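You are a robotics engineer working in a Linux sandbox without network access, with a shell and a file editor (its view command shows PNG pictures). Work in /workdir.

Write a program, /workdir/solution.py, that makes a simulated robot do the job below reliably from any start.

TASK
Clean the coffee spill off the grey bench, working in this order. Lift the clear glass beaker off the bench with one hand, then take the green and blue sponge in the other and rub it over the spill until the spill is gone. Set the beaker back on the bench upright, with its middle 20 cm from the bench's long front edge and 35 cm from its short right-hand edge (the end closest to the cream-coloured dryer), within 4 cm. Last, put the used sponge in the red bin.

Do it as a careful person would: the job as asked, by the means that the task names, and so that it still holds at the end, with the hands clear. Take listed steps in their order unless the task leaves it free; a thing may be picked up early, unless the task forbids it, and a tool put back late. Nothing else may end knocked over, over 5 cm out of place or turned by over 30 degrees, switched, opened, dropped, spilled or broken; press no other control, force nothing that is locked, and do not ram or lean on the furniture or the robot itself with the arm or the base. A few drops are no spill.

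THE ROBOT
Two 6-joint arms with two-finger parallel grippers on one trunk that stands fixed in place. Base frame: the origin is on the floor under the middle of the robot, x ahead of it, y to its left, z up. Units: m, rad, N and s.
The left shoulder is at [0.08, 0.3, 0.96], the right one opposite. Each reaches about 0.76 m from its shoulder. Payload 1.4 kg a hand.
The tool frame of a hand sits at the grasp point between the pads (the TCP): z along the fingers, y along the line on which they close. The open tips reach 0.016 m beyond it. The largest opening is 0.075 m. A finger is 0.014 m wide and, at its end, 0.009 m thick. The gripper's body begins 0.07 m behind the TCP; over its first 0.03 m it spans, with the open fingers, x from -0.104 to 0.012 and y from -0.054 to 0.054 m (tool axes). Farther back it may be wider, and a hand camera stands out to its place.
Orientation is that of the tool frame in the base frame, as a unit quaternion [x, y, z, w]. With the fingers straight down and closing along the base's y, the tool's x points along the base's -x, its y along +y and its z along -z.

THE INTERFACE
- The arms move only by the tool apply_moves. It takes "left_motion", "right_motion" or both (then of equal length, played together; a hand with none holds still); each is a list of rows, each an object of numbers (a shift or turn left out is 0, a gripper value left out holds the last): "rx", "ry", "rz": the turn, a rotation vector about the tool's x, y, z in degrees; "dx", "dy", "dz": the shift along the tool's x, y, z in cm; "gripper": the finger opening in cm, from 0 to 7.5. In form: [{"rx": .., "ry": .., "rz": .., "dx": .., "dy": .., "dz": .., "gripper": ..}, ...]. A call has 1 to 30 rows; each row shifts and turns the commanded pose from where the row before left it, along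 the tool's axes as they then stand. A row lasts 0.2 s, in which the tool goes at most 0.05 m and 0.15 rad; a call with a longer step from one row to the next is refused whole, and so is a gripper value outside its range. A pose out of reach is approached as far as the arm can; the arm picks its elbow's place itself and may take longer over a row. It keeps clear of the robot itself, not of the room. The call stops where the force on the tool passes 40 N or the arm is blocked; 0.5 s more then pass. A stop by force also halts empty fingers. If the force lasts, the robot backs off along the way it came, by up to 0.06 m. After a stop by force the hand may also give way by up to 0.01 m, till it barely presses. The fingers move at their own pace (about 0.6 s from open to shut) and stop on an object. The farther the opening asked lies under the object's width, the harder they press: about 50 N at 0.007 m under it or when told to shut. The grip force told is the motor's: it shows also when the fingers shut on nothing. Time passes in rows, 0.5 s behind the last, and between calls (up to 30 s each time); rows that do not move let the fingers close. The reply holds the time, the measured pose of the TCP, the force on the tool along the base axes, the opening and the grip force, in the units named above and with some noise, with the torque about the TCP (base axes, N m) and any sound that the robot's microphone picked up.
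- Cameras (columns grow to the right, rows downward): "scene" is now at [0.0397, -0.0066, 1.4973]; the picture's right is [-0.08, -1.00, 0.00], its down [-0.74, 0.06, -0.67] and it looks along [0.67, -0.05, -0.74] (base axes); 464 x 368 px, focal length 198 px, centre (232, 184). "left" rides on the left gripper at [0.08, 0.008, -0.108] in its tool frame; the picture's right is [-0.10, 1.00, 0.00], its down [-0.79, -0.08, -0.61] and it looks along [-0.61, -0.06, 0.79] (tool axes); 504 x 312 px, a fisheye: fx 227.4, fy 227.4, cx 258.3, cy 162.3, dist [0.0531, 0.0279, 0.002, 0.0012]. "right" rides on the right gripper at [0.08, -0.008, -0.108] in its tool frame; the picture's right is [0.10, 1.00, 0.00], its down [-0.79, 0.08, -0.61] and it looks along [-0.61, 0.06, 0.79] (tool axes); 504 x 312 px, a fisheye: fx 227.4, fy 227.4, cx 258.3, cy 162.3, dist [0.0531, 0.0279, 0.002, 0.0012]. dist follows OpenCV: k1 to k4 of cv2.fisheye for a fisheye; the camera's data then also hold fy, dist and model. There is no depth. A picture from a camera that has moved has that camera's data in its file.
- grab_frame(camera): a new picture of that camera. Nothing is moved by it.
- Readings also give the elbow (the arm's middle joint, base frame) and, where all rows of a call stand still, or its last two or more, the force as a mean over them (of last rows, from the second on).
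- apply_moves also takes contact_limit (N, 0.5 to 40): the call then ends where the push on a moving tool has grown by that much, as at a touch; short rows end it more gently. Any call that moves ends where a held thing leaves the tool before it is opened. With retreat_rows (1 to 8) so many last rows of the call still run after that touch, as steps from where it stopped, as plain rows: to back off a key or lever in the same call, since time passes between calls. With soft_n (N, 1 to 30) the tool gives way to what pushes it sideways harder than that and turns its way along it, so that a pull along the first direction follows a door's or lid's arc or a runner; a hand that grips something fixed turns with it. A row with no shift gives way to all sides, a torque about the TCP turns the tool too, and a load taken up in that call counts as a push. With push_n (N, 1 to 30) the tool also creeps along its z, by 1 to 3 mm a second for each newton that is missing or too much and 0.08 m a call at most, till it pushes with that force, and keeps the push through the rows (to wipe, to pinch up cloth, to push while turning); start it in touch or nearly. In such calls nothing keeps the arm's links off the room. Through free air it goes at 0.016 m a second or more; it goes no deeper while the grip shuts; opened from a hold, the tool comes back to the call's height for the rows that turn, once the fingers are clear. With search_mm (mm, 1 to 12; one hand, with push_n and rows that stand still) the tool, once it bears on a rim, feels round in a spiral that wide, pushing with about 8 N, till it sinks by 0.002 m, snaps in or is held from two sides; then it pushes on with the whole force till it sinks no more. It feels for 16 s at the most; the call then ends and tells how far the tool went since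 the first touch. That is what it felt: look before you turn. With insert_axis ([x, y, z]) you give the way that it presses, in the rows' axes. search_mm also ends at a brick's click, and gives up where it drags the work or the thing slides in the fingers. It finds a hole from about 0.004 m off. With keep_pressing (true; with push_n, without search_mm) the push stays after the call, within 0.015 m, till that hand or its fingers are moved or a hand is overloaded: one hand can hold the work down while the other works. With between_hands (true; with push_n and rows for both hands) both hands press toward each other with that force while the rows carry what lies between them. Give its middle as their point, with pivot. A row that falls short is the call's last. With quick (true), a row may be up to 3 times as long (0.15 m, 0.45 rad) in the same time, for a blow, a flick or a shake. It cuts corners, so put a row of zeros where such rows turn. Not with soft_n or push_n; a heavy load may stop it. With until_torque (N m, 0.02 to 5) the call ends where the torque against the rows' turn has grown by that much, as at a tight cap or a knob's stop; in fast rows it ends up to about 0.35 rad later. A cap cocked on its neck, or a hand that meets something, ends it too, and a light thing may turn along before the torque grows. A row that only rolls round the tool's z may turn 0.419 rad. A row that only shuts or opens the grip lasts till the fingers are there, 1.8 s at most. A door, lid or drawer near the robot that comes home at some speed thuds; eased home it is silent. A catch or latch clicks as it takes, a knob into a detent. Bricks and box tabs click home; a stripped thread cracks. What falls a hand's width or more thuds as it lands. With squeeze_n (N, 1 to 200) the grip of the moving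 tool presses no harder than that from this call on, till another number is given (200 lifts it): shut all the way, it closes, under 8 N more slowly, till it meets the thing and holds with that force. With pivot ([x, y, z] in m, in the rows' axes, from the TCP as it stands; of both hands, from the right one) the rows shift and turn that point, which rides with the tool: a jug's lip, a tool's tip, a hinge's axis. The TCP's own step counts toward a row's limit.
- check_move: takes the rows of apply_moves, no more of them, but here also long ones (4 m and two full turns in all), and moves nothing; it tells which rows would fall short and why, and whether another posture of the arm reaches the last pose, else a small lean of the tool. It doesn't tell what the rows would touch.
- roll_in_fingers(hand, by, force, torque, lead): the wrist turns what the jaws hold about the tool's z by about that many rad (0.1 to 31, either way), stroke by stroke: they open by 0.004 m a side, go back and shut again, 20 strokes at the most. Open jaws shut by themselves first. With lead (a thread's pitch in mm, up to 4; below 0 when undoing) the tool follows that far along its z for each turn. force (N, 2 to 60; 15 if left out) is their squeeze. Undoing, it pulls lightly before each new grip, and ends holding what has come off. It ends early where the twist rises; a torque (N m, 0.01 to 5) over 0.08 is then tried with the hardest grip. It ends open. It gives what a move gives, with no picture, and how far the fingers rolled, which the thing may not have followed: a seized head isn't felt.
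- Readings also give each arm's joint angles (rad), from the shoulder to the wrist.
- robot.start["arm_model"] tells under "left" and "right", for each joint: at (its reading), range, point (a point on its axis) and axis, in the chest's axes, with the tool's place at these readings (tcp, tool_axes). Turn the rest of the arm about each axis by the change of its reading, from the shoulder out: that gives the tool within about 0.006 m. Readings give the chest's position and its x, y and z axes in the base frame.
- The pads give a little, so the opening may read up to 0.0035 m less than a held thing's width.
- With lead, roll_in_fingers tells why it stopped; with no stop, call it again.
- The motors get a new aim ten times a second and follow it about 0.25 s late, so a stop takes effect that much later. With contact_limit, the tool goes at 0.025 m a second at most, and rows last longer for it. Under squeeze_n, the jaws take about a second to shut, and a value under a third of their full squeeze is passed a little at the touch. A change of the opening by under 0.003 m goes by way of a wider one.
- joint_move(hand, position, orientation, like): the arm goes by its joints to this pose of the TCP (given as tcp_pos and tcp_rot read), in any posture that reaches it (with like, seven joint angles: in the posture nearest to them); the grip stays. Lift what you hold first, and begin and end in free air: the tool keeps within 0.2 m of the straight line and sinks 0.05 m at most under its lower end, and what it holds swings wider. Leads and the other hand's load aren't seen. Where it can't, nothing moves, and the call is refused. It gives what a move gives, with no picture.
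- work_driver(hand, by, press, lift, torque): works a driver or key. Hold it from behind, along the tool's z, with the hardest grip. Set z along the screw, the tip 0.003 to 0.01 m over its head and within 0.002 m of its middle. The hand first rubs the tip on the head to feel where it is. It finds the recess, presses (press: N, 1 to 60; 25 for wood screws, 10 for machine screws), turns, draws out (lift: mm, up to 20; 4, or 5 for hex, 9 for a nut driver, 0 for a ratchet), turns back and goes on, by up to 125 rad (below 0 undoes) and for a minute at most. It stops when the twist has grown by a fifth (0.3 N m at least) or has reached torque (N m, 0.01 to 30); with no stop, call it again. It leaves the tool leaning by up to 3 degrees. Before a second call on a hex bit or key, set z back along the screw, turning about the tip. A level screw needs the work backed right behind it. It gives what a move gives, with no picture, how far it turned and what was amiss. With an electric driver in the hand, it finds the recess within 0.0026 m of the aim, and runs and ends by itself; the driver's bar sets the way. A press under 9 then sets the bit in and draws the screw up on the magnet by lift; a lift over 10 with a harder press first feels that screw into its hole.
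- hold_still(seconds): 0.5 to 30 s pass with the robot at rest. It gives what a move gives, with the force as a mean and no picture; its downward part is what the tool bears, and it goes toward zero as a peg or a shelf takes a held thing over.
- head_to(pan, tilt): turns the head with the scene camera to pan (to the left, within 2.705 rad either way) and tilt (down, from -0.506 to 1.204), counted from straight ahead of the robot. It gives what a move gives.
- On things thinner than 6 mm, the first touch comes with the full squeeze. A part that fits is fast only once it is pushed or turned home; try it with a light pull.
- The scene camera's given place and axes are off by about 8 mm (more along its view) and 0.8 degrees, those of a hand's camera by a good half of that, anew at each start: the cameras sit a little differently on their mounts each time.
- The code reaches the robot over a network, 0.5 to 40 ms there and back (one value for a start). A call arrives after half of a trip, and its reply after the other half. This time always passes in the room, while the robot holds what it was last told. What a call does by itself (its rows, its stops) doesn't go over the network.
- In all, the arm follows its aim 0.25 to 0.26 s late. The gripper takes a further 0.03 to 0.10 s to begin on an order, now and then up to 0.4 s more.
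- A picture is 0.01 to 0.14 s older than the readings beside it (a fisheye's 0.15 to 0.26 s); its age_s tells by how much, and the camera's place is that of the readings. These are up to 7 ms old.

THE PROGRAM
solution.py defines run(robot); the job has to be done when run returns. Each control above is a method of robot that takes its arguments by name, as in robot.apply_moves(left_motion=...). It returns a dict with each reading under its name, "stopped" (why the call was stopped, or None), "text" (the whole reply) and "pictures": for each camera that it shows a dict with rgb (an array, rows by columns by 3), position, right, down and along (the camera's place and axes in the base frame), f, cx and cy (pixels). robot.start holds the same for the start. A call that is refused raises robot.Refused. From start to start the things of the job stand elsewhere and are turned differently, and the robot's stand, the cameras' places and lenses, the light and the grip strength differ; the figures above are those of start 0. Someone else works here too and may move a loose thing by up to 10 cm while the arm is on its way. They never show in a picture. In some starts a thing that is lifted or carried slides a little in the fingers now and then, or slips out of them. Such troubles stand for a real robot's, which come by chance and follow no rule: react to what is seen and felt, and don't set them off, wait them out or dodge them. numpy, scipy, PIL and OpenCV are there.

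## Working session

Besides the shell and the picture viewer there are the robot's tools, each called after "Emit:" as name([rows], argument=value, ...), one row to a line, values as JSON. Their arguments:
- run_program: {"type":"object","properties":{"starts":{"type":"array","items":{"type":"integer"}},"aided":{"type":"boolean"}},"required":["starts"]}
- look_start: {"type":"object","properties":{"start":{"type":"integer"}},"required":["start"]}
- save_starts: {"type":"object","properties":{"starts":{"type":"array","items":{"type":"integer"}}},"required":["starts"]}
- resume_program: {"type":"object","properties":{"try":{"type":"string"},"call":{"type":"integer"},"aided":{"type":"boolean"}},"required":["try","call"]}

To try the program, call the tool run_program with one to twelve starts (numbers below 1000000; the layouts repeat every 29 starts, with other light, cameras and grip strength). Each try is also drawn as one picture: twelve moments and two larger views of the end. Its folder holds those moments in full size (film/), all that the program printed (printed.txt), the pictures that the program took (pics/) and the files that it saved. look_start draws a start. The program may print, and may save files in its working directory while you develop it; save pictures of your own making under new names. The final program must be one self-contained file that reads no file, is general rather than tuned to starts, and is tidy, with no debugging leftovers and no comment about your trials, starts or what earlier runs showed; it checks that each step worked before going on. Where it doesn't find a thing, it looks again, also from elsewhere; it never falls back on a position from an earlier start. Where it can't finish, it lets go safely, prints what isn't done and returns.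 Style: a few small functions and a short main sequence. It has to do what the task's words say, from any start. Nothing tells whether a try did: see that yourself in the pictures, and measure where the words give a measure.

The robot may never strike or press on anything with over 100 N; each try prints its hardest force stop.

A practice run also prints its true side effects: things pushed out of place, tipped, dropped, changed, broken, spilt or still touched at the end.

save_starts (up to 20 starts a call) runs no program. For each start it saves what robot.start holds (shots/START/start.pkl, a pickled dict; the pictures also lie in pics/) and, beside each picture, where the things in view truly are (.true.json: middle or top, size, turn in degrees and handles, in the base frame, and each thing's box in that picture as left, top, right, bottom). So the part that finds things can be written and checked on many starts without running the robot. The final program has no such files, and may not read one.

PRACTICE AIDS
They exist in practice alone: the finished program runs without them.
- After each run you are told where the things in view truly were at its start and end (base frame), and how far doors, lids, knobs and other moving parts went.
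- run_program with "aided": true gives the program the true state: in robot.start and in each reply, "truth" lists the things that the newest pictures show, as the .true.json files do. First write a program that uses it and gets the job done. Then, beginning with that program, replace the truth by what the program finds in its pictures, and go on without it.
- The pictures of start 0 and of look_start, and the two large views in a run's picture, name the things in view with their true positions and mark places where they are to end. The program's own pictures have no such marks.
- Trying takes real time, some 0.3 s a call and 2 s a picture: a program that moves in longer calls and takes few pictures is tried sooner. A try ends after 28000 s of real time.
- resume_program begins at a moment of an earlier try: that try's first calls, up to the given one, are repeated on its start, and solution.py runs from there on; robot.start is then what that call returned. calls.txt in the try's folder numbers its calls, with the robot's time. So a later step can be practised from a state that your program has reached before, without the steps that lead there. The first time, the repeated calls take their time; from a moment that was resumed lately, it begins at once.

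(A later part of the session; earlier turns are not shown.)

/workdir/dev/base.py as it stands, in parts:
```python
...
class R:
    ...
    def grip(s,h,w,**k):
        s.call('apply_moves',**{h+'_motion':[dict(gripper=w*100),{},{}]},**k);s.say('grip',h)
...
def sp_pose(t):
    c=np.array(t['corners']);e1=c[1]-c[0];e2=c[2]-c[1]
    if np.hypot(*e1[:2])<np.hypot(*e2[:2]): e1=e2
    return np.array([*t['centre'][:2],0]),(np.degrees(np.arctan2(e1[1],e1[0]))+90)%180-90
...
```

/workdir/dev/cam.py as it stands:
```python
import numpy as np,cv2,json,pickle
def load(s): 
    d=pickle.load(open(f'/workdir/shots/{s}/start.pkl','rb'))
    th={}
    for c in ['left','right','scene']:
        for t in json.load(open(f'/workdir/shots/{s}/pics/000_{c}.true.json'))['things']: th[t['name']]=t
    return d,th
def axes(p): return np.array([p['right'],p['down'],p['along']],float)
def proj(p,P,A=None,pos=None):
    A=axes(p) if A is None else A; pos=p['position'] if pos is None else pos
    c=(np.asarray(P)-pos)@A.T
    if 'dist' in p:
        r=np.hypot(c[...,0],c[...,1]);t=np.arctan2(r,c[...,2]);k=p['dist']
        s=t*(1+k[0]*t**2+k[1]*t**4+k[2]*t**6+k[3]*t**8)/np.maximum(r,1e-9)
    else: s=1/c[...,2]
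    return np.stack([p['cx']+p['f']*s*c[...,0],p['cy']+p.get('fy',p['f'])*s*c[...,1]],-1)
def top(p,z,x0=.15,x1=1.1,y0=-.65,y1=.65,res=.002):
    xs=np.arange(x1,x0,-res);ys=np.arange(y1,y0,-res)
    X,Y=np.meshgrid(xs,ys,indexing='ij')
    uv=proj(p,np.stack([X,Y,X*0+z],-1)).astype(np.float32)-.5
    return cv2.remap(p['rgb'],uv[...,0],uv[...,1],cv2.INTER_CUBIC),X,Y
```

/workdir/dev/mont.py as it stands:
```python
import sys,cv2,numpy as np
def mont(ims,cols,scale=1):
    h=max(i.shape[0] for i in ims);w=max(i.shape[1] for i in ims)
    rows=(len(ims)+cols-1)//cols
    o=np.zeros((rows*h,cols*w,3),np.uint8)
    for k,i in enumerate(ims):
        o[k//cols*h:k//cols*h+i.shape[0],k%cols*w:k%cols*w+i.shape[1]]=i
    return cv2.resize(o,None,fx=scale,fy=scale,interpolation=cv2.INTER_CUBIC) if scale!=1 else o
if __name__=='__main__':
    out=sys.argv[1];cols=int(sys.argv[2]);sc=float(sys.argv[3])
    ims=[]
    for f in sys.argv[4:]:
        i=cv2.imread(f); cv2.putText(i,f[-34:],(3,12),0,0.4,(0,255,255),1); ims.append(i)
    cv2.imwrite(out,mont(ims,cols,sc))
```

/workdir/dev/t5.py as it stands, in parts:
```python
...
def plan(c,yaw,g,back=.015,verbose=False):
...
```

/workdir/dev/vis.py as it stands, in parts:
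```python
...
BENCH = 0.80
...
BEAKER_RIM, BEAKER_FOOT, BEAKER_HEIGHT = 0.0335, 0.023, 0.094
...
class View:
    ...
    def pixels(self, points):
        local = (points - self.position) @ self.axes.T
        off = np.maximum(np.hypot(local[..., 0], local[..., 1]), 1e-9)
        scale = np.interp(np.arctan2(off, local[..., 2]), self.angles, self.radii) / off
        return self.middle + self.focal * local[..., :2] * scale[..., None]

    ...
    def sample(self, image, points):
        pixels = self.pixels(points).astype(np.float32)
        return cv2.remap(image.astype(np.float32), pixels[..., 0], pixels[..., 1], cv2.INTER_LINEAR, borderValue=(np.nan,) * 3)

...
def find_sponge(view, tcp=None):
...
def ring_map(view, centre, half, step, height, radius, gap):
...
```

```bash
cd /workdir; cat >> dev/vis.py <<'E'

def find_beaker(view, centre, half):
    pixel = np.linalg.norm(view.position - [*centre[:2], BENCH + BEAKER_HEIGHT]) / view.focal[0]
    step, gap = max(0.001, pixel / 2), 0.004 + pixel
    _, foot = ring_map(view, centre, half, step, BENCH + 0.002, BEAKER_FOOT, gap + 0.001)
    foot = ndimage.maximum_filter(foot, 2 * round(0.004 / step / (pixel*1000)*2) + 1)
    best = None
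    for height in BENCH + BEAKER_HEIGHT + (np.arange(-0.012, 0.0121, 0.002) if pixel < .002 else np.zeros(1)):
        points, rim = ring_map(view, centre, half, step, height, BEAKER_RIM, gap)
        at = np.unravel_index((rim + foot).argmax(), rim.shape)
        if best is None or rim[at] + foot[at] > best[0]:
            best = rim[at] + foot[at], rim[at], foot[at], points[at]
    return best
E
cat > dev/t10.py <<'E'
import sys,os,time,pickle;sys.path.insert(0,'dev')
from vis import *
from base import sp_pose
np.set_printoptions(precision=3,suppress=True,linewidth=200)
for run in ['005_start0','006_start0','007_start0','007_start20']:
    log=pickle.load(open(f'runs/{run}/log.pkl','rb'))
    for i,l in enumerate(log):
        for c,p in l.get('pictures',{}).items():
            th={t['name']:t for t in l['truth']}
            if i==0: continue
            t0=time.time();v=View(p)
            if c=='right' and 'lab beaker' in th:
                b=np.array(th['lab beaker']['centre'])+[0,0,.047]
                r=find_beaker(v,b+[.02,-.03,0],(.13,.13))
                print(run,i,'beaker %.2f %.2f %.2f'%r[:3],((r[3]-b)*1000).round(),'rel tcp',((b-l['right_tcp_pos'])*1000).round(),'%.1fs'%(time.time()-t0))
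            if c=='left' and 'sponge' in th and l['left_gripper_width']>.07:
                c0,az=sp_pose(th['sponge']);r=find_sponge(v,np.array(l['left_tcp_pos']))
                print(run,i,'sponge',' ; '.join('e%.1f d %4.1f %4.1f yaw %4.1f dz %4.1f w %4.1f %4.1f'%(e*1000,*(x[:2]-c0[:2])*1000,(x[2]-az+90)%180-90,x[3]*1000,*np.degrees(x[4:])) for e,x in r[:2]),'rel tcp',((c0+[0,0,.816]-l['left_tcp_pos'])*1000).round(),'%.1fs'%(time.time()-t0))
E
python3 dev/t10.py
```

```text
005_start0 11 beaker 1.92 0.92 1.00 [ 4.  4. -4.] rel tcp [ 51.  -2. -78.] 0.5s
005_start0 14 beaker 1.93 0.94 0.99 [ 5.  4. -2.] rel tcp [ -2.  -0. -60.] 0.5s
005_start0 17 beaker 1.50 0.66 0.83 [ 7.  4. -2.] rel tcp [ -2.   2. -42.] 0.5s
005_start0 20 beaker 0.39 0.32 0.06 [10.  7. -4.] rel tcp [ -0.   1. -57.] 0.5s
005_start0 23 beaker 1.54 0.54 1.00 [-2.  3.  6.] rel tcp [  2.  -0. -46.] 0.5s
005_start0 26 beaker 1.44 0.67 0.77 [ 6. -2. -2.] rel tcp [  0.  -0. -47.] 0.5s
005_start0 29 beaker 1.83 0.83 1.00 [ 5.  3. -4.] rel tcp [ -2. -35. -37.] 0.5s
005_start0 33 sponge e0.3 d  4.2  0.3 yaw  0.2 dz  1.4 w -0.0  4.1 rel tcp [  55.    1. -134.] 0.1s
005_start0 36 sponge e0.3 d  4.8  3.5 yaw  0.1 dz  0.4 w -1.1  4.6 rel tcp [ -1.   0. -89.] 0.1s
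005_start0 39 sponge e0.2 d  4.5  1.8 yaw -0.3 dz -2.5 w -0.7  4.3 rel tcp [ -4.  -2. -57.] 0.2s
005_start0 42 sponge e0.3 d  6.2  2.4 yaw -0.1 dz -3.1 w -0.3  4.3 rel tcp [  2.   2. -64.] 0.1s
005_start0 45 sponge e0.3 d  0.8  8.0 yaw -0.0 dz  1.2 w -1.1  2.9 rel tcp [ -1.  -0. -70.] 0.1s
005_start0 48 sponge e0.3 d -0.0 -5.1 yaw  0.6 dz -0.8 w  1.6  2.3 rel tcp [  1.   0. -62.] 0.1s
005_start0 51 sponge e3.6 d 32.0 -59.2 yaw 72.6 dz 11.1 w 24.9 11.0 rel tcp [  -2.   -2. -127.] 0.1s
005_start0 54 sponge  rel tcp [-108.   25. -163.] 0.0s
005_start0 57 sponge  rel tcp [-155.   30. -130.] 0.0s
005_start0 60 sponge  rel tcp [-251.   30.  -96.] 0.0s
006_start0 3 beaker 1.79 0.79 1.00 [ 6.  8. -2.] rel tcp [  9. -23. -62.] 0.5s
006_start0 7 beaker 1.62 0.62 1.00 [ 5.  5. -2.] rel tcp [  9. -23. -24.] 0.5s
006_start0 10 beaker 1.22 0.27 0.95 [-1.  1.  0.] rel tcp [  9. -23.  14.] 0.5s
006_start0 12 beaker 0.31 0.28 0.04 [ 27.  -4. -14.] rel tcp [  4. -35.  16.] 0.5s
006_start0 14 beaker 0.30 0.17 0.14 [ 28.  -5. -37.] rel tcp [  3. -33.  15.] 0.5s
006_start0 22 sponge e0.2 d  4.5  1.7 yaw -0.2 dz -3.2 w -0.3  4.4 rel tcp [  7.   6. -44.] 0.1s
006_start0 25 sponge e0.3 d  2.6  1.8 yaw -0.6 dz -6.0 w  0.1  4.5 rel tcp [ 9.  5. -7.] 0.2s
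007_start0 3 sponge e0.2 d  4.7  0.9 yaw  0.1 dz -4.2 w -0.4  3.8 rel tcp [  7.   5. -54.] 0.1s
007_start0 5 sponge e0.3 d  4.6  2.0 yaw -0.1 dz -3.2 w -0.4  4.2 rel tcp [  8.   6. -54.] 0.1s
007_start0 30 sponge e0.3 d  5.4  4.4 yaw -0.2 dz -1.6 w -0.3  4.3 rel tcp [ 13.   2. -59.] 0.1s
007_start0 32 sponge e0.2 d  5.9  3.3 yaw -0.4 dz -4.2 w -0.3  4.4 rel tcp [  6.   4. -56.] 0.1s
007_start0 34 sponge e0.2 d  5.0  3.7 yaw -0.4 dz -2.8 w -0.6  4.5 rel tcp [  7.   3. -56.] 0.1s
007_start0 59 sponge e0.3 d  4.5  2.1 yaw  0.4 dz -1.3 w -0.5  4.3 rel tcp [ 12.   5. -59.] 0.1s
007_start0 61 sponge e0.3 d  5.8  1.5 yaw  0.1 dz -3.7 w -0.0  3.9 rel tcp [ 18.  10. -47.] 0.1s
007_start0 63 sponge e0.3 d  5.5  1.5 yaw  0.1 dz -3.9 w -0.1  4.2 rel tcp [ 18.   9. -48.] 0.2s
007_start0 91 sponge e0.3 d  5.5  3.1 yaw -0.2 dz -2.2 w -0.2  4.2 rel tcp [ 20.   9. -60.] 0.1s
007_start0 93 sponge e0.2 d  4.5  4.5 yaw  0.0 dz -5.8 w -0.9  5.4 rel tcp [  8.   5. -51.] 0.1s
007_start0 95 sponge e0.2 d  4.7  3.5 yaw -0.0 dz -3.3 w -0.3  4.4 rel tcp [  8.   5. -51.] 0.1s
007_start0 120 sponge e0.2 d  4.1  2.7 yaw  0.5 dz -1.4 w -0.4  4.5 rel tcp [ 11.   3. -60.] 0.2s
007_start20 3 sponge e0.2 d -4.8  0.1 yaw  3.4 dz  1.9 w -1.7  1.5 rel tcp [  9.   5. -51.] 0.2s
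007_start20 5 sponge e0.3 d -5.1  0.2 yaw  3.1 dz  2.4 w -1.8  1.4 rel tcp [  9.   5. -51.] 0.1s
007_start20 30 sponge e0.3 d -5.1  0.3 yaw  2.9 dz  4.3 w -1.7  1.5 rel tcp [ 10.   8. -54.] 0.1s
007_start20 32 sponge e0.3 d -4.9  2.7 yaw  2.5 dz  0.4 w -1.4  1.4 rel tcp [  9.   6. -45.] 0.1s
007_start20 34 sponge e0.3 d -4.5  2.3 yaw  3.1 dz  2.5 w -1.5  1.4 rel tcp [  9.   5. -45.] 0.1s
007_start20 59 sponge e0.3 d -3.7  0.2 yaw  3.3 dz  4.7 w -1.4  1.5 rel tcp [ 10.   9. -56.] 0.1s
007_start20 61 sponge e0.3 d -4.9  0.9 yaw  2.7 dz  1.6 w -1.8  1.0 rel tcp [ 18.   9. -45.] 0.1s
007_start20 63 sponge e0.3 d -4.6  1.0 yaw  2.8 dz  1.4 w -1.7  1.1 rel tcp [ 19.   9. -44.] 0.2s
007_start20 88 sponge e0.3 d -5.2  2.9 yaw  3.8 dz  3.4 w -1.8  1.3 rel tcp [ 22.   9. -57.] 0.1s
007_start20 90 sponge e0.3 d -4.9  3.1 yaw  3.4 dz  2.2 w -1.3  2.0 rel tcp [ 10.   6. -50.] 0.1s
007_start20 92 sponge e0.3 d -4.8  3.4 yaw  3.5 dz  2.1 w -1.3  2.0 rel tcp [ 10.   6. -50.] 0.1s
007_start20 117 sponge e0.3 d -4.0  1.6 yaw  3.5 dz  6.0 w -1.5  1.8 rel tcp [ 13.   5. -58.] 0.1s
```

```bash
cd /workdir; cat > dev/t11.py <<'E'
import sys,os,time,pickle;sys.path.insert(0,'dev')
from vis import *
from cam import load
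from mont import mont
S=[s for s in sorted(int(x) for x in os.listdir('shots')) if os.path.exists(f'shots/{s}/start.pkl')]
ims=[]
for s in S[:36]:
    d,th=load(s);p=d['pictures']['left'];v=View(p);R=Rotation.from_quat(d['left_tcp_rot']).as_matrix();w=d['left_gripper_width']/2
    im=cv2.resize(p['rgb'][...,::-1],None,fx=4,fy=4,interpolation=cv2.INTER_CUBIC)
    for sg in(-1,1):
        P=np.array([[0,sg*w,.016],[.0,sg*w,.0],[-.014,sg*w,.016]])@R.T+d['left_tcp_pos']
        for q in v.pixels(P): cv2.circle(im,tuple(((q+.5)*4).astype(int)),2,(0,0,255),-1)
    c=im[440:680];c=np.c_[c[:,740:900].transpose(0,2,1),c[:,1230:1390].transpose(0,2,1)].transpose(0,2,1).copy()
    cv2.putText(c,str(s),(3,12),0,.5,(0,255,255));ims.append(c)
cv2.imwrite('v/a.png',mont(ims,6,1))
E
python3 dev/t11.py
```

```text
(no output)
```

View /workdir/v/a.png

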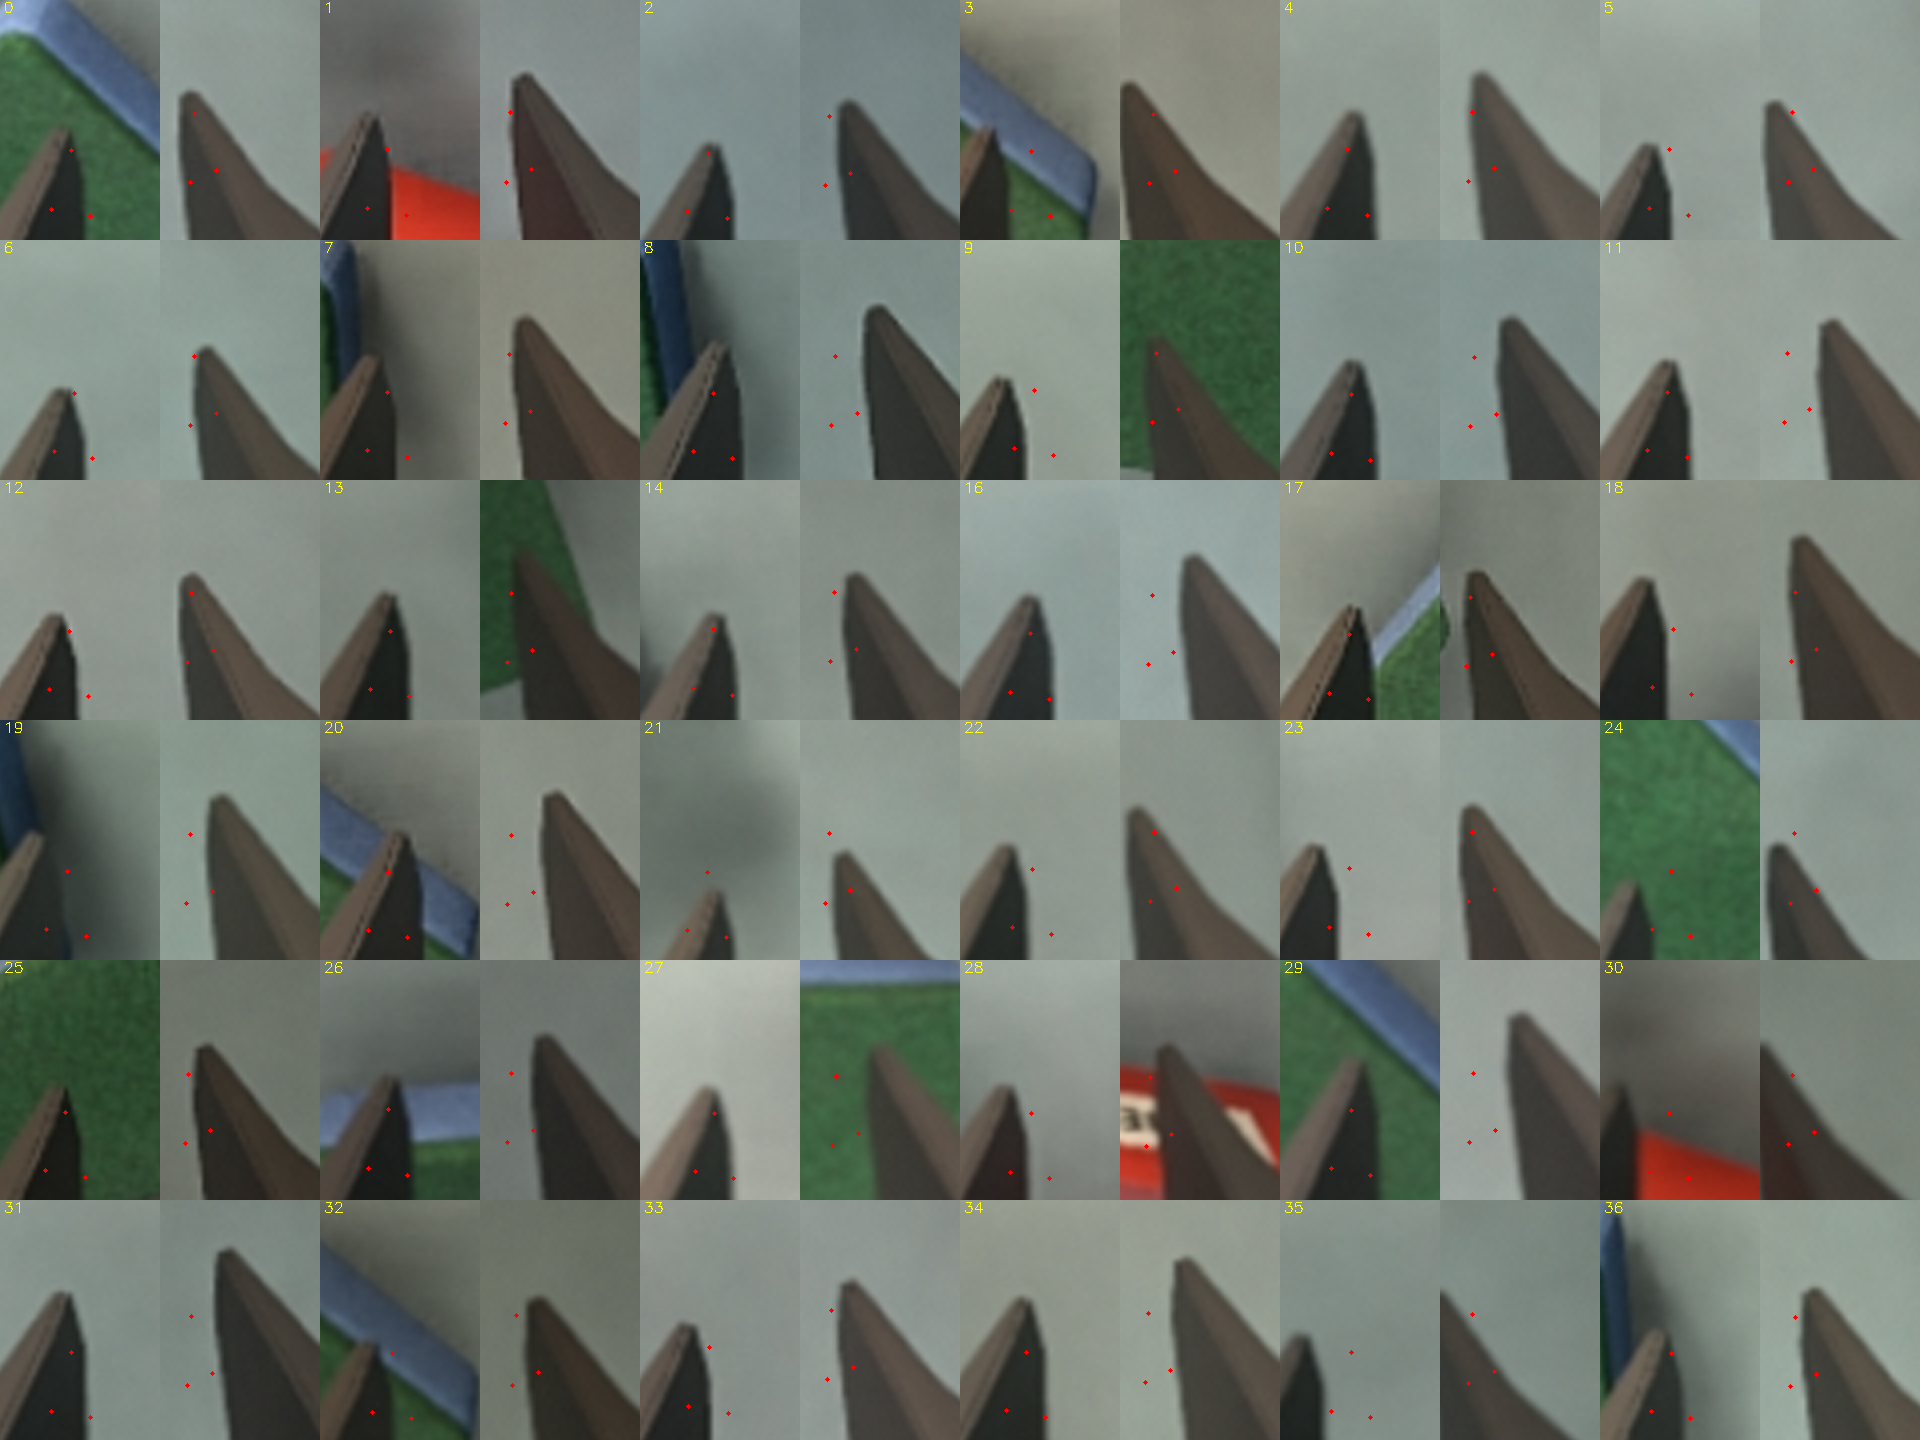

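```bash
cd /workdir; cat > dev/t12.py <<'E'
import sys,os,time,pickle;sys.path.insert(0,'dev')
from vis import *
from cam import load
from mont import mont
np.set_printoptions(precision=1,suppress=True,linewidth=200)
S=[s for s in sorted(int(x) for x in os.listdir('shots')) if os.path.exists(f'shots/{s}/start.pkl')]
D=[load(s)[0] for s in S]
# edges of a finger: (x, distance from jaw face, z)
def outline(par,w):
    a,b,c,d,e,f,g,h=par
    segs=[((a,0,.016),(-.014,0,b)),((-.014,0,b),(-.034,0,c)),((.004,d,e),(.004,f,-.004)),((.004,f,-.004),(.004,g,h))]
    P=[]
    for sg in(-1,1):
        for p,q in segs:
            L=np.linspace(p,q,10);L[:,1]=sg*(w/2+L[:,1]);P.append(L)
    return np.array(P)
for s,d in list(zip(S,D))[:0]: pass
ims=[]
for s in (4,12,16,2):
    d=D[S.index(s)];p=d['pictures']['left'];v=View(p);R=Rotation.from_quat(d['left_tcp_rot']).as_matrix();w=d['left_gripper_width']/2;t=np.array(d['left_tcp_pos'])
    ys,zs=np.meshgrid(np.arange(-.07,.07,.0002),np.arange(.03,-.04,-.0002))
    P=np.stack([0*ys,ys,zs],-1)@R.T+t
    im=np.clip(v.sample(p['rgb'][...,::-1],P),0,255).astype(np.uint8)
    im[::50]=(0,255,255);im[:,::50]=(0,255,255);ims.append(im)
cv2.imwrite('v/a.png',mont(ims,2,1.3))
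E
python3 dev/t12.py
```

```text
(no output)
```

View /workdir/v/a.png

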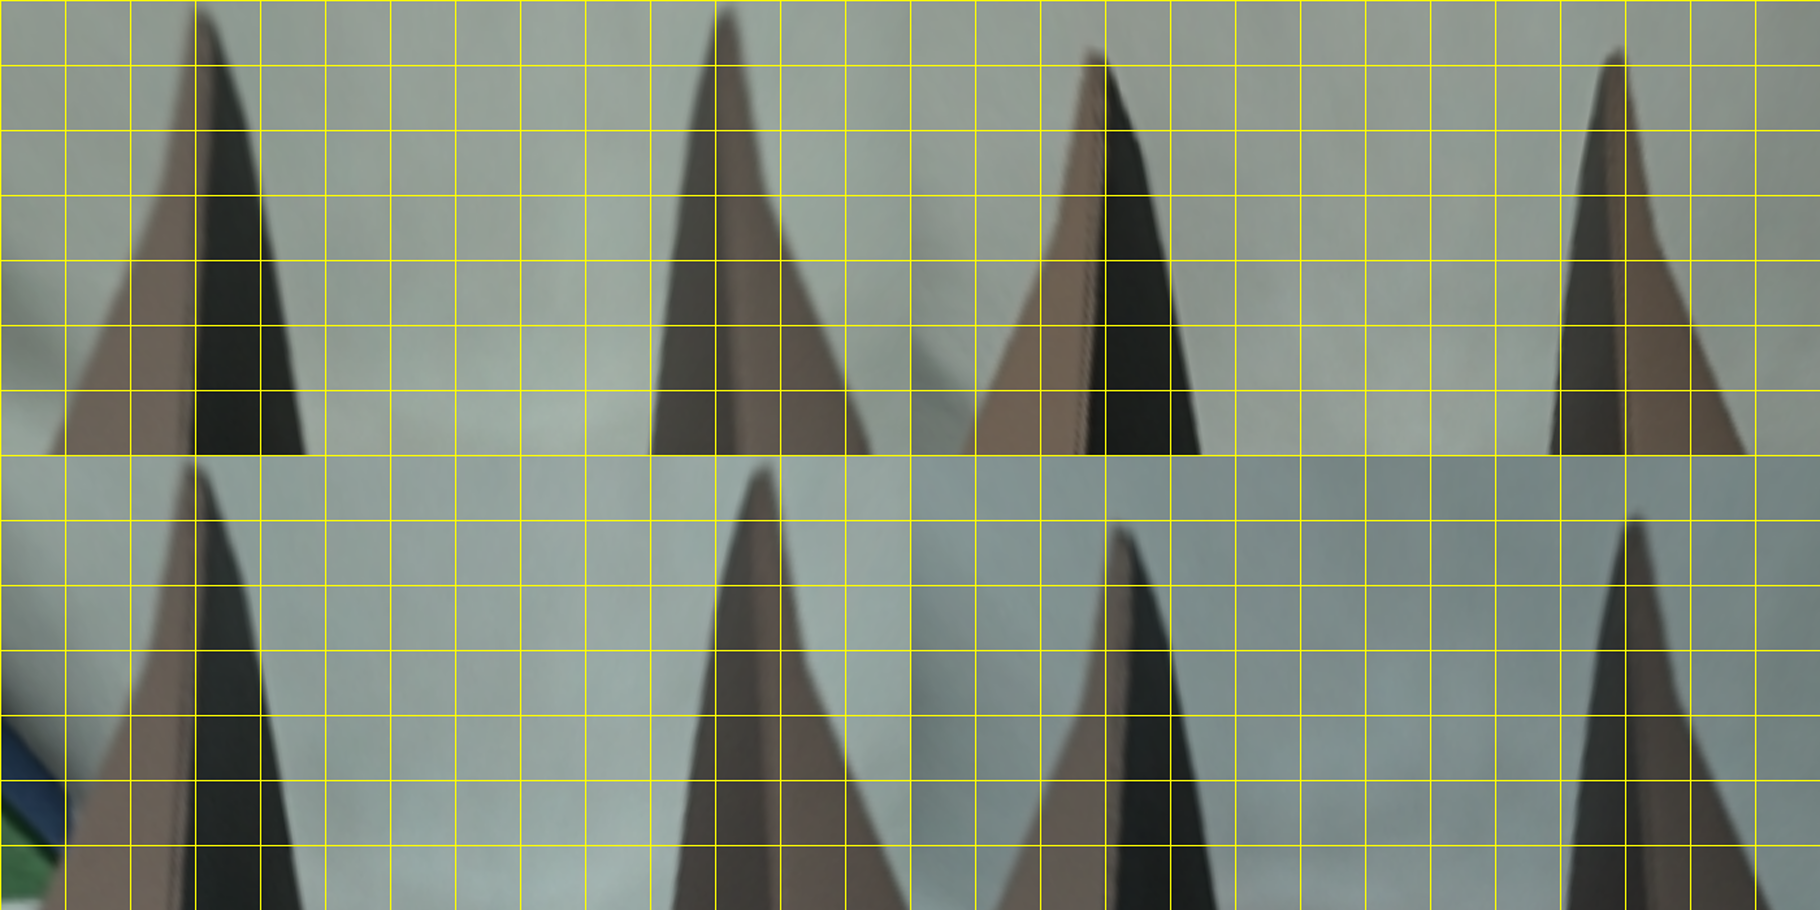

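```bash
cd /workdir; cat > dev/t12.py <<'E'
import sys,os,time,pickle;sys.path.insert(0,'dev')
from vis import *
from cam import load
from mont import mont
np.set_printoptions(precision=1,suppress=True,linewidth=200)
S=[s for s in sorted(int(x) for x in os.listdir('shots')) if os.path.exists(f'shots/{s}/start.pkl')]
D=[]
for s in S:
    d=load(s)[0]
    for h in('left','right'):
        D.append((s,h,View(d['pictures'][h]),np.array(d[h+'_tcp_pos']),Rotation.from_quat(d[h+'_tcp_rot']).as_matrix(),d[h+'_gripper_width']))
F=np.array([(-.030,0,-.010),(-.010,0,.016),(.003,0,.017),(.003,.003,.017),(.005,.009,-.008),(.007,.022,-.035)])
def score(dat,F,off):
    s,h,v,t,R,w=dat
    line=np.concatenate([np.linspace(a,b,7)[1:-1] for a,b in zip(F,F[1:])]+[np.linspace(a,b,7)[2:] for a,b in zip(F,F[1:])]).reshape(2,-1,3)+[0,w/2,0]
    tot=0
    for sg in(1,-1):
        P=t+(line*[1,sg,1])@R.T
        a,b=v.pixels(P);n=(b-a)[:,::-1]*[1,-1]*sg;n=1.5*n/np.linalg.norm(n,axis=1,keepdims=True)
        q=v.pixels(P[0]-(off@R.T)[:,None]).astype(np.float32)
        o,i=(cv2.remap(v.light,*np.moveaxis((q+k*n).astype(np.float32),-1,0),cv2.INTER_LINEAR) for k in(1,-1))
        tot=tot+np.tanh((o-i)/.4).mean(1)/2
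    return tot
def search(dat,F):
    A=dat[2].axes@dat[4];best=np.zeros(3)
    for span,n in(((.012,.012,.02),(25,25,11)),((.0015,.0015,.003),(7,7,7))):
        g=np.stack(np.meshgrid(*[np.linspace(-a,a,k) for a,k in zip(span,n)]),-1).reshape(-1,3)@A+best
        sc=score(dat,F,g);best=g[sc.argmax()]
    return best,sc.max()
for it in range(4):
    t0=time.time();r=[search(d,F) for d in D];O=np.array([x[0] for x in r]);sc=np.array([x[1] for x in r]);good=sc>np.median(sc)*.75
    print('it',it,'score',np.median(sc).round(3),'mean',O[good].mean(0)*1000,'sd',O[good].std(0)*1000,(time.time()-t0)/len(D))
    m=O[good].mean(0)*[1,0,1];F=F-m;O=O-m
    idx=np.argsort(-sc)[:24]
    free=np.array([(0,0),(1,0),(1,2),(2,2),(3,1),(3,2),(4,1),(4,2),(5,1)]).T
    def mk(x):
        G=F.copy();G[tuple(free)]+=x/1000;return G
    x=optimize.minimize(lambda x:-np.mean([score(D[i],mk(x),O[i][None]) for i in idx])+1e-4*x@x,np.zeros(9),method='Powell',options=dict(maxfev=400)).x
    F=mk(x);print((F*1000).round(1).tolist())
for d,o,c in zip(D,O,sc): print(d[0],d[1][0],d[2].axes@d[4]@o*1000,round(c,2),end=' | ' if d[1]=='left' else '\n')
E
time python3 dev/t12.py
```

```text
it 0 score 0.632 mean [-0.8 -0.2  2.2] sd [4.2 3.  4.9] 0.07696120555584247
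[[-27.0, 0.0, -12.2], [-8.1, 0.0, 11.6], [3.8, 0.0, 14.6], [3.8, 3.5, 16.7], [5.8, 6.9, -12.1], [7.8, 14.9, -37.2]]
it 1 score 0.815 mean [-0.3 -0.1 -1.7] sd [4.  3.  4.1] 0.07969045639038086
[[-25.9, 0.0, -10.5], [-7.8, 0.0, 13.0], [4.0, 0.0, 16.3], [4.0, 3.5, 18.6], [6.0, 7.0, -10.7], [8.0, 14.8, -35.5]]
it 2 score 0.815 mean [ 0.1 -0.1 -0.1] sd [4.  2.9 4.3] 0.09432933575067765
[[-25.7, 0.0, -10.4], [-7.8, 0.0, 12.9], [4.0, 0.0, 16.4], [4.0, 3.4, 18.7], [6.0, 7.0, -10.5], [8.0, 14.7, -35.4]]
it 3 score 0.815 mean [ 0.  -0.1 -0. ] sd [4.  2.9 4.3] 0.07939456059382512
[[-25.5, 0.0, -10.3], [-8.2, 0.0, 12.8], [4.0, 0.0, 16.4], [4.0, 3.4, 18.7], [6.0, 7.0, -10.5], [8.0, 14.7, -35.3]]
0 l [ 0.5 -0.5 -9. ] 0.69 | 0 r [-0.  -3.5 -8. ] 0.7
1 l [0.  1.5 1. ] 0.82 | 1 r [3.  2.5 6. ] 0.95
2 l [-2.5 -2.  -4. ] 0.91 | 2 r [-3.  5.  4.] 0.67
3 l [ 5. -0. -2.] 0.6 | 3 r [-1.5 -0.   3. ] 0.57
4 l [-1.5  3.  -9. ] 0.88 | 4 r [-2.  4. 10.] 0.94
5 l [ 3.  -2.5 -8. ] 0.9 | 5 r [-0.5  4.   1. ] 0.96
6 l [-0.5 -3.  -2. ] 0.92 | 6 r [ 0.5  1.  -7. ] 0.87
7 l [-1.   0.5  0. ] 0.67 | 7 r [-2.   0.5  3. ] 0.6
8 l [-5.   2.5  1. ] 0.71 | 8 r [-1.5 -0.   0. ] 0.97
9 l [ 2.5 -2.5  2. ] 0.67 | 9 r [ 0.5 -2.   5. ] 0.9
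10 l [-3.5  1.5  1. ] 0.93 | 10 r [ 1. -8.  6.] 0.48
11 l [-3.5  0.5  4. ] 0.92 | 11 r [  3.5 -10.5   3. ] 0.48
12 l [ 1. -1. -5.] 0.92 | 12 r [-3.5 -1.5  5. ] 0.83
13 l [-1.5  2.5 -5. ] 0.7 | 13 r [ 3.5  1.  -1. ] 0.92
14 l [-2.5 -1.5 -4. ] 0.72 | 14 r [-1.5 -3.  -3. ] 0.93
16 l [-3.5  1.5  4. ] 0.89 | 16 r [ -5.    3.5 -11. ] 0.55
17 l [-1.  1. -9.] 0.91 | 17 r [-1.  2. -8.] 0.93
18 l [1.5 4.  2. ] 0.93 | 18 r [-2.5 -3.  -2. ] 0.61
19 l [-0.5 -0.5  7. ] 0.6 | 19 r [ 1.5 -1.  10. ] 0.96
20 l [-5.5  2.  -1. ] 0.73 | 20 r [-3. -3.  3.] 0.44
21 l [-2. -7. -7.] 0.82 | 21 r [ 3.  -1.5  8. ] 0.9
22 l [ 3.5  0.5 -7. ] 0.87 | 22 r [-1.5 -2.   0. ] 0.63
23 l [ 2.5 -0.5  2. ] 0.86 | 23 r [-1. -3.  1.] 0.73
24 l [ 4.5 -6.5 -2. ] 0.72 | 24 r [-0. -0. -2.] 0.81
25 l [-1.5 -0.  -3. ] 0.7 | 25 r [ 0.5 -2.   1. ] 0.81
26 l [-3.   1.5  0. ] 0.85 | 26 r [-4.  -3.5 -4. ] 0.68
27 l [-3.  -0.5  6. ] 0.62 | 27 r [ 5.5  3.5 -4. ] 0.96
28 l [ 0.5 -0.   4. ] 0.61 | 28 r [  0.5   1.5 -10. ] 0.62
29 l [-5.   3.5  4. ] 0.63 | 29 r [-0.   0.5  9. ] 0.62
30 l [ 7.  1. -3.] 0.75 | 30 r [ 5.   0.5 -7. ] 0.95
31 l [-2.5  5.   5. ] 0.94 | 31 r [ 5.5 -1.  -2. ] 0.71
32 l [-0.5 -3.   4. ] 0.64 | 32 r [-0.5 -2.5  0. ] 0.57
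33 l [ 0.  -0.5  4. ] 0.91 | 33 r [-0.5  1.5 12. ] 0.93
34 l [-2.5  4.   3. ] 0.89 | 34 r [1.5 1.5 6. ] 0.97
35 l [ 6.5 -0.5 -4. ] 0.88 | 35 r [-0.5 -3.   7. ] 0.92
36 l [ -3.5   1.5 -10. ] 0.58 | 36 r [-2.5 -3.  11. ] 0.97
37 l [ 0.  -0.5  0. ] 0.64 | 37 r [ 3. -1. -1.] 0.97
38 l [-1.5 -4.5 13. ] 0.58 | 38 r [-3.  1. -2.] 0.93
44 l [ 1.5 -0.5 -1. ] 0.68 | 44 r [-3.  1.  2.] 0.67
real	0m52.458s
user	0m48.166s
sys	0m5.605s
```

```bash
cd /workdir; cat > dev/core.py <<'E'
"""Lift the beaker, sponge up the coffee, set the beaker on its mark and put the sponge in the red bin.

The right hand holds the beaker by its rim and the left hand works the sponge. The scene camera finds
the things roughly, the hand cameras find them exactly. Lengths are in metres, angles in degrees, and
the place of a thing is [x, y, z, yaw].
"""

import cv2
import numpy as np
from scipy import ndimage, optimize
from scipy.spatial.transform import Rotation

BENCH = 0.80
FROM_FRONT, FROM_RIGHT = 0.20, 0.35
RIM_RADIUS, FOOT_RADIUS = 0.0335, 0.023
BEAKER = np.array([0.070, 0.070, 0.094])
SPONGE = np.array([0.090, 0.060, 0.032])
SCOURER = 0.008
BIN = np.array([0.140, 0.100, 0.050])
BOTTLE = np.array([0.110, 0.110, 0.230])
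UP = np.array([0.0, 0.0, 1.0])
LIFT = 0.06 * UP

# Tool frame: the outline of a finger as the hand camera sees it (y from the jaw's face),
# and points on the open fingers, the gripper's body, the wrist and the camera.
FINGER = np.array([[-25.5, 0, -10.3], [-8.2, 0, 12.8], [4, 0, 16.4], [4, 3.4, 18.7], [6, 7, -10.5], [8, 14.7, -35.3]]) / 1000
HAND = np.array(
    [(x, side * y, 0.016 - 0.086 * k) for k in np.linspace(0, 1, 6) for side in (-1, 1)
     for x in (0.004 + 0.004 * k, -0.012 - 0.058 * k) for y in (0.0375, 0.043 + 0.022 * k)]
    + [(x, y, z) for x in (-0.104, -0.046, 0.012) for y in (-0.06, 0, 0.06) for z in (-0.07, -0.1)]
    + [(x, y, z) for x in (-0.1, -0.02) for y in (-0.04, 0.04) for z in (-0.15, -0.2, -0.25)]
    + [(x, y, z) for x in (0.065, 0.1) for y in (-0.025, 0.025) for z in (-0.128, -0.093)])


class Trouble(Exception):
    """A step did not work and may be tried again."""


# ---------------------------------------------------------------- geometry

def heading(angle):
    angle = np.radians(angle)
    return np.stack([np.cos(angle), np.sin(angle), 0 * angle], -1)


def turn(angle):
    return Rotation.from_euler("z", angle, degrees=True).as_matrix()


def orient(azimuth, tilt, roll=0):
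    """Tool axes with the fingers tilted from straight down toward the azimuth."""
    angles = np.stack(np.broadcast_arrays(azimuth, 180.0 - tilt, roll), -1)
    return Rotation.from_euler("ZYZ", angles, degrees=True).as_matrix()


def level(point, height):
    return np.array([point[0], point[1], height])


def apart(a, b):
    return np.hypot(a[0] - b[0], a[1] - b[1])


def middle(points):
    return (points.min(0) + points.max(0)) / 2


def combinations(*ranges):
    return [grid.ravel() for grid in np.meshgrid(*ranges)]


def plane(centre, half, step, height=BENCH):
    xs, ys = (c + step * np.arange(-round(h / step), round(h / step) + 1) for c, h in zip(centre, half))
    return np.stack(np.broadcast_arrays(xs[:, None], ys, height), -1)


def box_points(size, low=0.001, rounding=0.006):
    arc = heading(np.arange(11.25, 360, 22.5))
    outline = np.sign(arc) * (size / 2 - rounding) + rounding * arc
    return np.concatenate([outline + UP * low, outline + UP * size[2]])


def clearance(points, axes, obstacles):
    """Room between the hand and the bench or the boxes (place, size) on it, for many poses."""
    hand = points[:, None] + HAND @ axes.transpose(0, 2, 1)
    room = hand[..., 2].min(1) - BENCH
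    for place, size in obstacles:
        local = (hand - level(place, BENCH)) @ turn(place[3])
        room = np.minimum(room, (np.abs(local) - size * [0.5, 0.5, 1]).max(2).min(1))
    return room


# ---------------------------------------------------------------- seeing

class View:
    """A picture with its camera model, in log colours relative to the grey of the bench."""

    def __init__(self, picture):
        self.position = np.array(picture["position"], float)
        self.axes = np.array([picture[name] for name in ("right", "down", "along")], float)
        self.focal = np.array([picture["f"], picture.get("fy", picture["f"])])
        self.centre = np.array([picture["cx"], picture["cy"]]) - 0.5
        self.angles = np.linspace(0, 1.5, 1500)
        self.radii = np.tan(self.angles)
        if "dist" in picture:
            self.radii = self.angles * np.polyval([*picture["dist"][::-1], 1], self.angles ** 2)
        colour = np.log(picture["rgb"].astype(np.float32) + 6)
        ground = self.on_plane(pixels_of(np.ones(colour.shape[:2])))
        grey = colour.reshape(-1, 3)
        plain = np.ptp(grey, axis=1) < 0.35
        ahead = plain & (np.abs(ground[:, :2] - [0.55, 0]) < [0.25, 0.4]).all(1)
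        grey = grey[ahead if ahead.sum() > 2000 else plain]
        colour -= np.median(grey[grey[:, 1] >= np.median(grey[:, 1])], axis=0)
        self.light = colour.mean(2)
        self.red, self.blue = colour[..., 0] - colour[..., 1], colour[..., 2] - colour[..., 1]

    def pixels(self, points):
        local = (points - self.position) @ self.axes.T
        off = np.maximum(np.hypot(local[..., 0], local[..., 1]), 1e-9)
        scale = np.interp(np.arctan2(off, local[..., 2]), self.angles, self.radii) / off
        return self.centre + self.focal * local[..., :2] * scale[..., None]

    def rays(self, pixels):
        flat = (pixels - self.centre) / self.focal
        off = np.maximum(np.linalg.norm(flat, axis=-1, keepdims=True), 1e-9)
        angle = np.interp(off, self.radii, self.angles)
        return np.concatenate([flat / off * np.sin(angle), np.cos(angle)], -1) @ self.axes

    def on_plane(self, pixels, height=BENCH):
        rays = self.rays(pixels)
        return self.position + rays * (height - self.position[2]) / np.minimum(rays[..., 2:], -1e-3)

    def sample(self, image, points):
        return read_pixels(image, self.pixels(points))

    def pixel_size(self, point):
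        return np.linalg.norm(point - self.position) / self.focal[0]

    def mask(self, colour):
        red, blue, light = (cv2.GaussianBlur(a, (0, 0), 0.6) for a in (self.red, self.blue, self.light))
        return {
            "green": (red < -0.2) & (blue < -0.1) & (blue < 0.35 * red) & (light > -1.7),
            "blue": (blue > 0.14) & (red < 0.05) & (light > -1.3),
            "red": (red > 0.55) & (blue > -0.55 * red),
            "orange": (red > 0.35) & (blue < -0.5) & (blue < -0.7 * red) & (light + red > -0.2),
            "brown": (red > 0.2) & (blue < -0.25) & (blue < -0.7 * red) & (light + red < -0.2),
        }[colour]


def read_pixels(image, pixels):
    return cv2.remap(image.astype(np.float32), pixels.astype(np.float32), None, cv2.INTER_LINEAR, borderValue=np.nan)


def pixels_of(mask):
    return np.argwhere(mask)[:, ::-1].astype(float)


def blobs(mask, least):
    labels, count = ndimage.label(mask, np.ones((3, 3)))
    sizes = np.bincount(labels.ravel())
    return [labels == k for k in sorted(range(1, count + 1), key=lambda k: -sizes[k]) if sizes[k] >= least]


def on_bench(point):
    return 0.1 < point[0] < 0.95 and abs(point[1]) < 0.6


def fit_outline(view, parts, start, tcp):
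    """Fit the outlines of (mask, model points) pairs; gives the misfit, the place and the picture's lean.

    A hand camera leans a few degrees about the TCP, so with a TCP the lean and the height are free too.
    """
    look = view.rays(pixels_of(parts[0][0]).mean(0))
    across = np.cross(look, view.axes[0])
    across /= np.linalg.norm(across)
    sides = heading(np.arange(0, 360, 7.5))[:, :2] @ np.array([across, np.cross(look, across)])
    doubt = np.array([1e-5] * 3 if tcp is None else [0.004, 0.04, 0.04])

    def extent(rays):
        return view.focal[0] * (rays / (rays @ look)[:, None] @ sides.T).max(0)

    def misfit(x):
        rise, *lean = x[3:] * doubt
        pivot = start if tcp is None else tcp
        gaps = []
        for (_, model), outline in zip(parts, seen):
            points = model @ turn(x[2]).T + [x[0], x[1], BENCH + rise]
            points = pivot + Rotation.from_rotvec([*lean, 0]).apply(points - pivot)
            gaps.append(extent(points - view.position) - outline)
        return np.concatenate(gaps + [x[3:]])

    seen = [extent(view.rays(pixels_of(mask & ~ndimage.binary_erosion(mask)))) + 0.3 for mask, _ in parts]
    fits = [optimize.least_squares(misfit, [*start[:2], yaw, 0, 0, 0], x_scale=[0.003, 0.003, 3, 1, 1, 1],
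                                   loss="soft_l1", f_scale=0.7, max_nfev=40) for yaw in (0, 60, 120)]
    best = min(fits, key=lambda fit: fit.cost)
    rise, *lean = best.x[3:] * doubt
    place = np.array([*best.x[:2], BENCH + rise, best.x[2]])
    return np.abs(best.fun[:-3]).mean() * view.pixel_size(start), place, np.array([*lean, 0])


def best_fit(fits, limit):
    fits = [fit for fit in fits if fit[0] < limit]
    return min(fits, key=lambda fit: fit[0])[1:] if fits else (None, None)


def find_sponge(view, tcp=None):
    green, blue = view.mask("green"), view.mask("blue")
    fits = []
    for whole in blobs(ndimage.binary_closing(green | blue, iterations=2), 60):
        spot = view.on_plane(pixels_of(whole), BENCH + SPONGE[2] / 2)
        top = blobs(whole & green, 40)
        if top and (whole & blue).sum() > 3 and on_bench(spot.mean(0)) and np.ptp(spot, axis=0).max() > 0.05:
            parts = [(whole, box_points(SPONGE)), (top[0], box_points(SPONGE, SPONGE[2] - SCOURER))]
            fits.append(fit_outline(view, parts, np.median(spot, axis=0), tcp))
    return best_fit(fits, 0.004 if tcp is None else 0.0015)


def find_bin(view, tcp=None):
    fits = []
    for whole in blobs(ndimage.binary_closing(view.mask("red")), 150):
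        spot = view.on_plane(pixels_of(whole), BENCH + BIN[2] / 2)
        if on_bench(spot.mean(0)) and np.ptp(spot, axis=0).max() > 0.07:
            fits.append(fit_outline(view, [(whole, box_points(BIN))], np.median(spot, axis=0), tcp))
    return best_fit(fits, 0.005)


def find_bottle(view):
    for blob in blobs(ndimage.binary_opening(view.mask("orange")), 100):
        spot = view.on_plane(pixels_of(blob))
        foot = spot[np.linalg.norm(spot - view.position, axis=1).argmin()]
        if on_bench(foot):
            azimuth = np.degrees(np.arctan2(*(foot - view.position)[1::-1]))
            return np.append(foot + 0.035 * heading(azimuth), 0)


def find_spill(view):
    """Points of the bench that the coffee covers."""
    bottle = ndimage.binary_dilation(ndimage.binary_opening(view.mask("orange"), iterations=2), iterations=3)
    for blob in blobs(view.mask("brown") & ~bottle, 30):
        spot = view.on_plane(pixels_of(blob))
        if on_bench(spot.mean(0)) and 0.04 < np.ptp(spot, axis=0).max() < 0.2:
            return spot


def find_stains(view, centre, radius, least):
    """Points near the centre that are browner than the bench around them by the given amount."""
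    points = plane(centre, [radius + 0.02] * 2, 0.002)
    tint = view.sample(cv2.GaussianBlur(view.red - view.blue, (0, 0), 1.5), points)
    distance = np.linalg.norm(points - level(centre, BENCH), axis=-1)
    tint = np.nan_to_num(tint - np.nanmedian(tint[distance > radius]))
    stained = ndimage.binary_opening((tint > least) & (distance < radius), np.ones((2, 2)))
    return points[stained]


def ring_scores(view, centre, half, step, height, radius, gap):
    """For each point of a level grid, how much of a dark ring is drawn around it."""
    pad = int(np.ceil((radius + gap) / step)) + 1
    points = plane(centre, np.add(half, pad * step), step, height)
    light = view.sample(view.light, points)

    def at(shift):
        i, j = np.round(shift[:2] / step).astype(int) + pad
        return light[i:i + light.shape[0] - 2 * pad, j:j + light.shape[1] - 2 * pad]

    dips = (np.minimum(at(way * (radius - gap)), at(way * (radius + gap))) - at(way * radius)
            for way in heading(np.arange(0, 360, 10.0)))
    return points[pad:-pad, pad:-pad], sum(np.clip(np.nan_to_num(dip) / 0.15, -1, 1) for dip in dips) / 36


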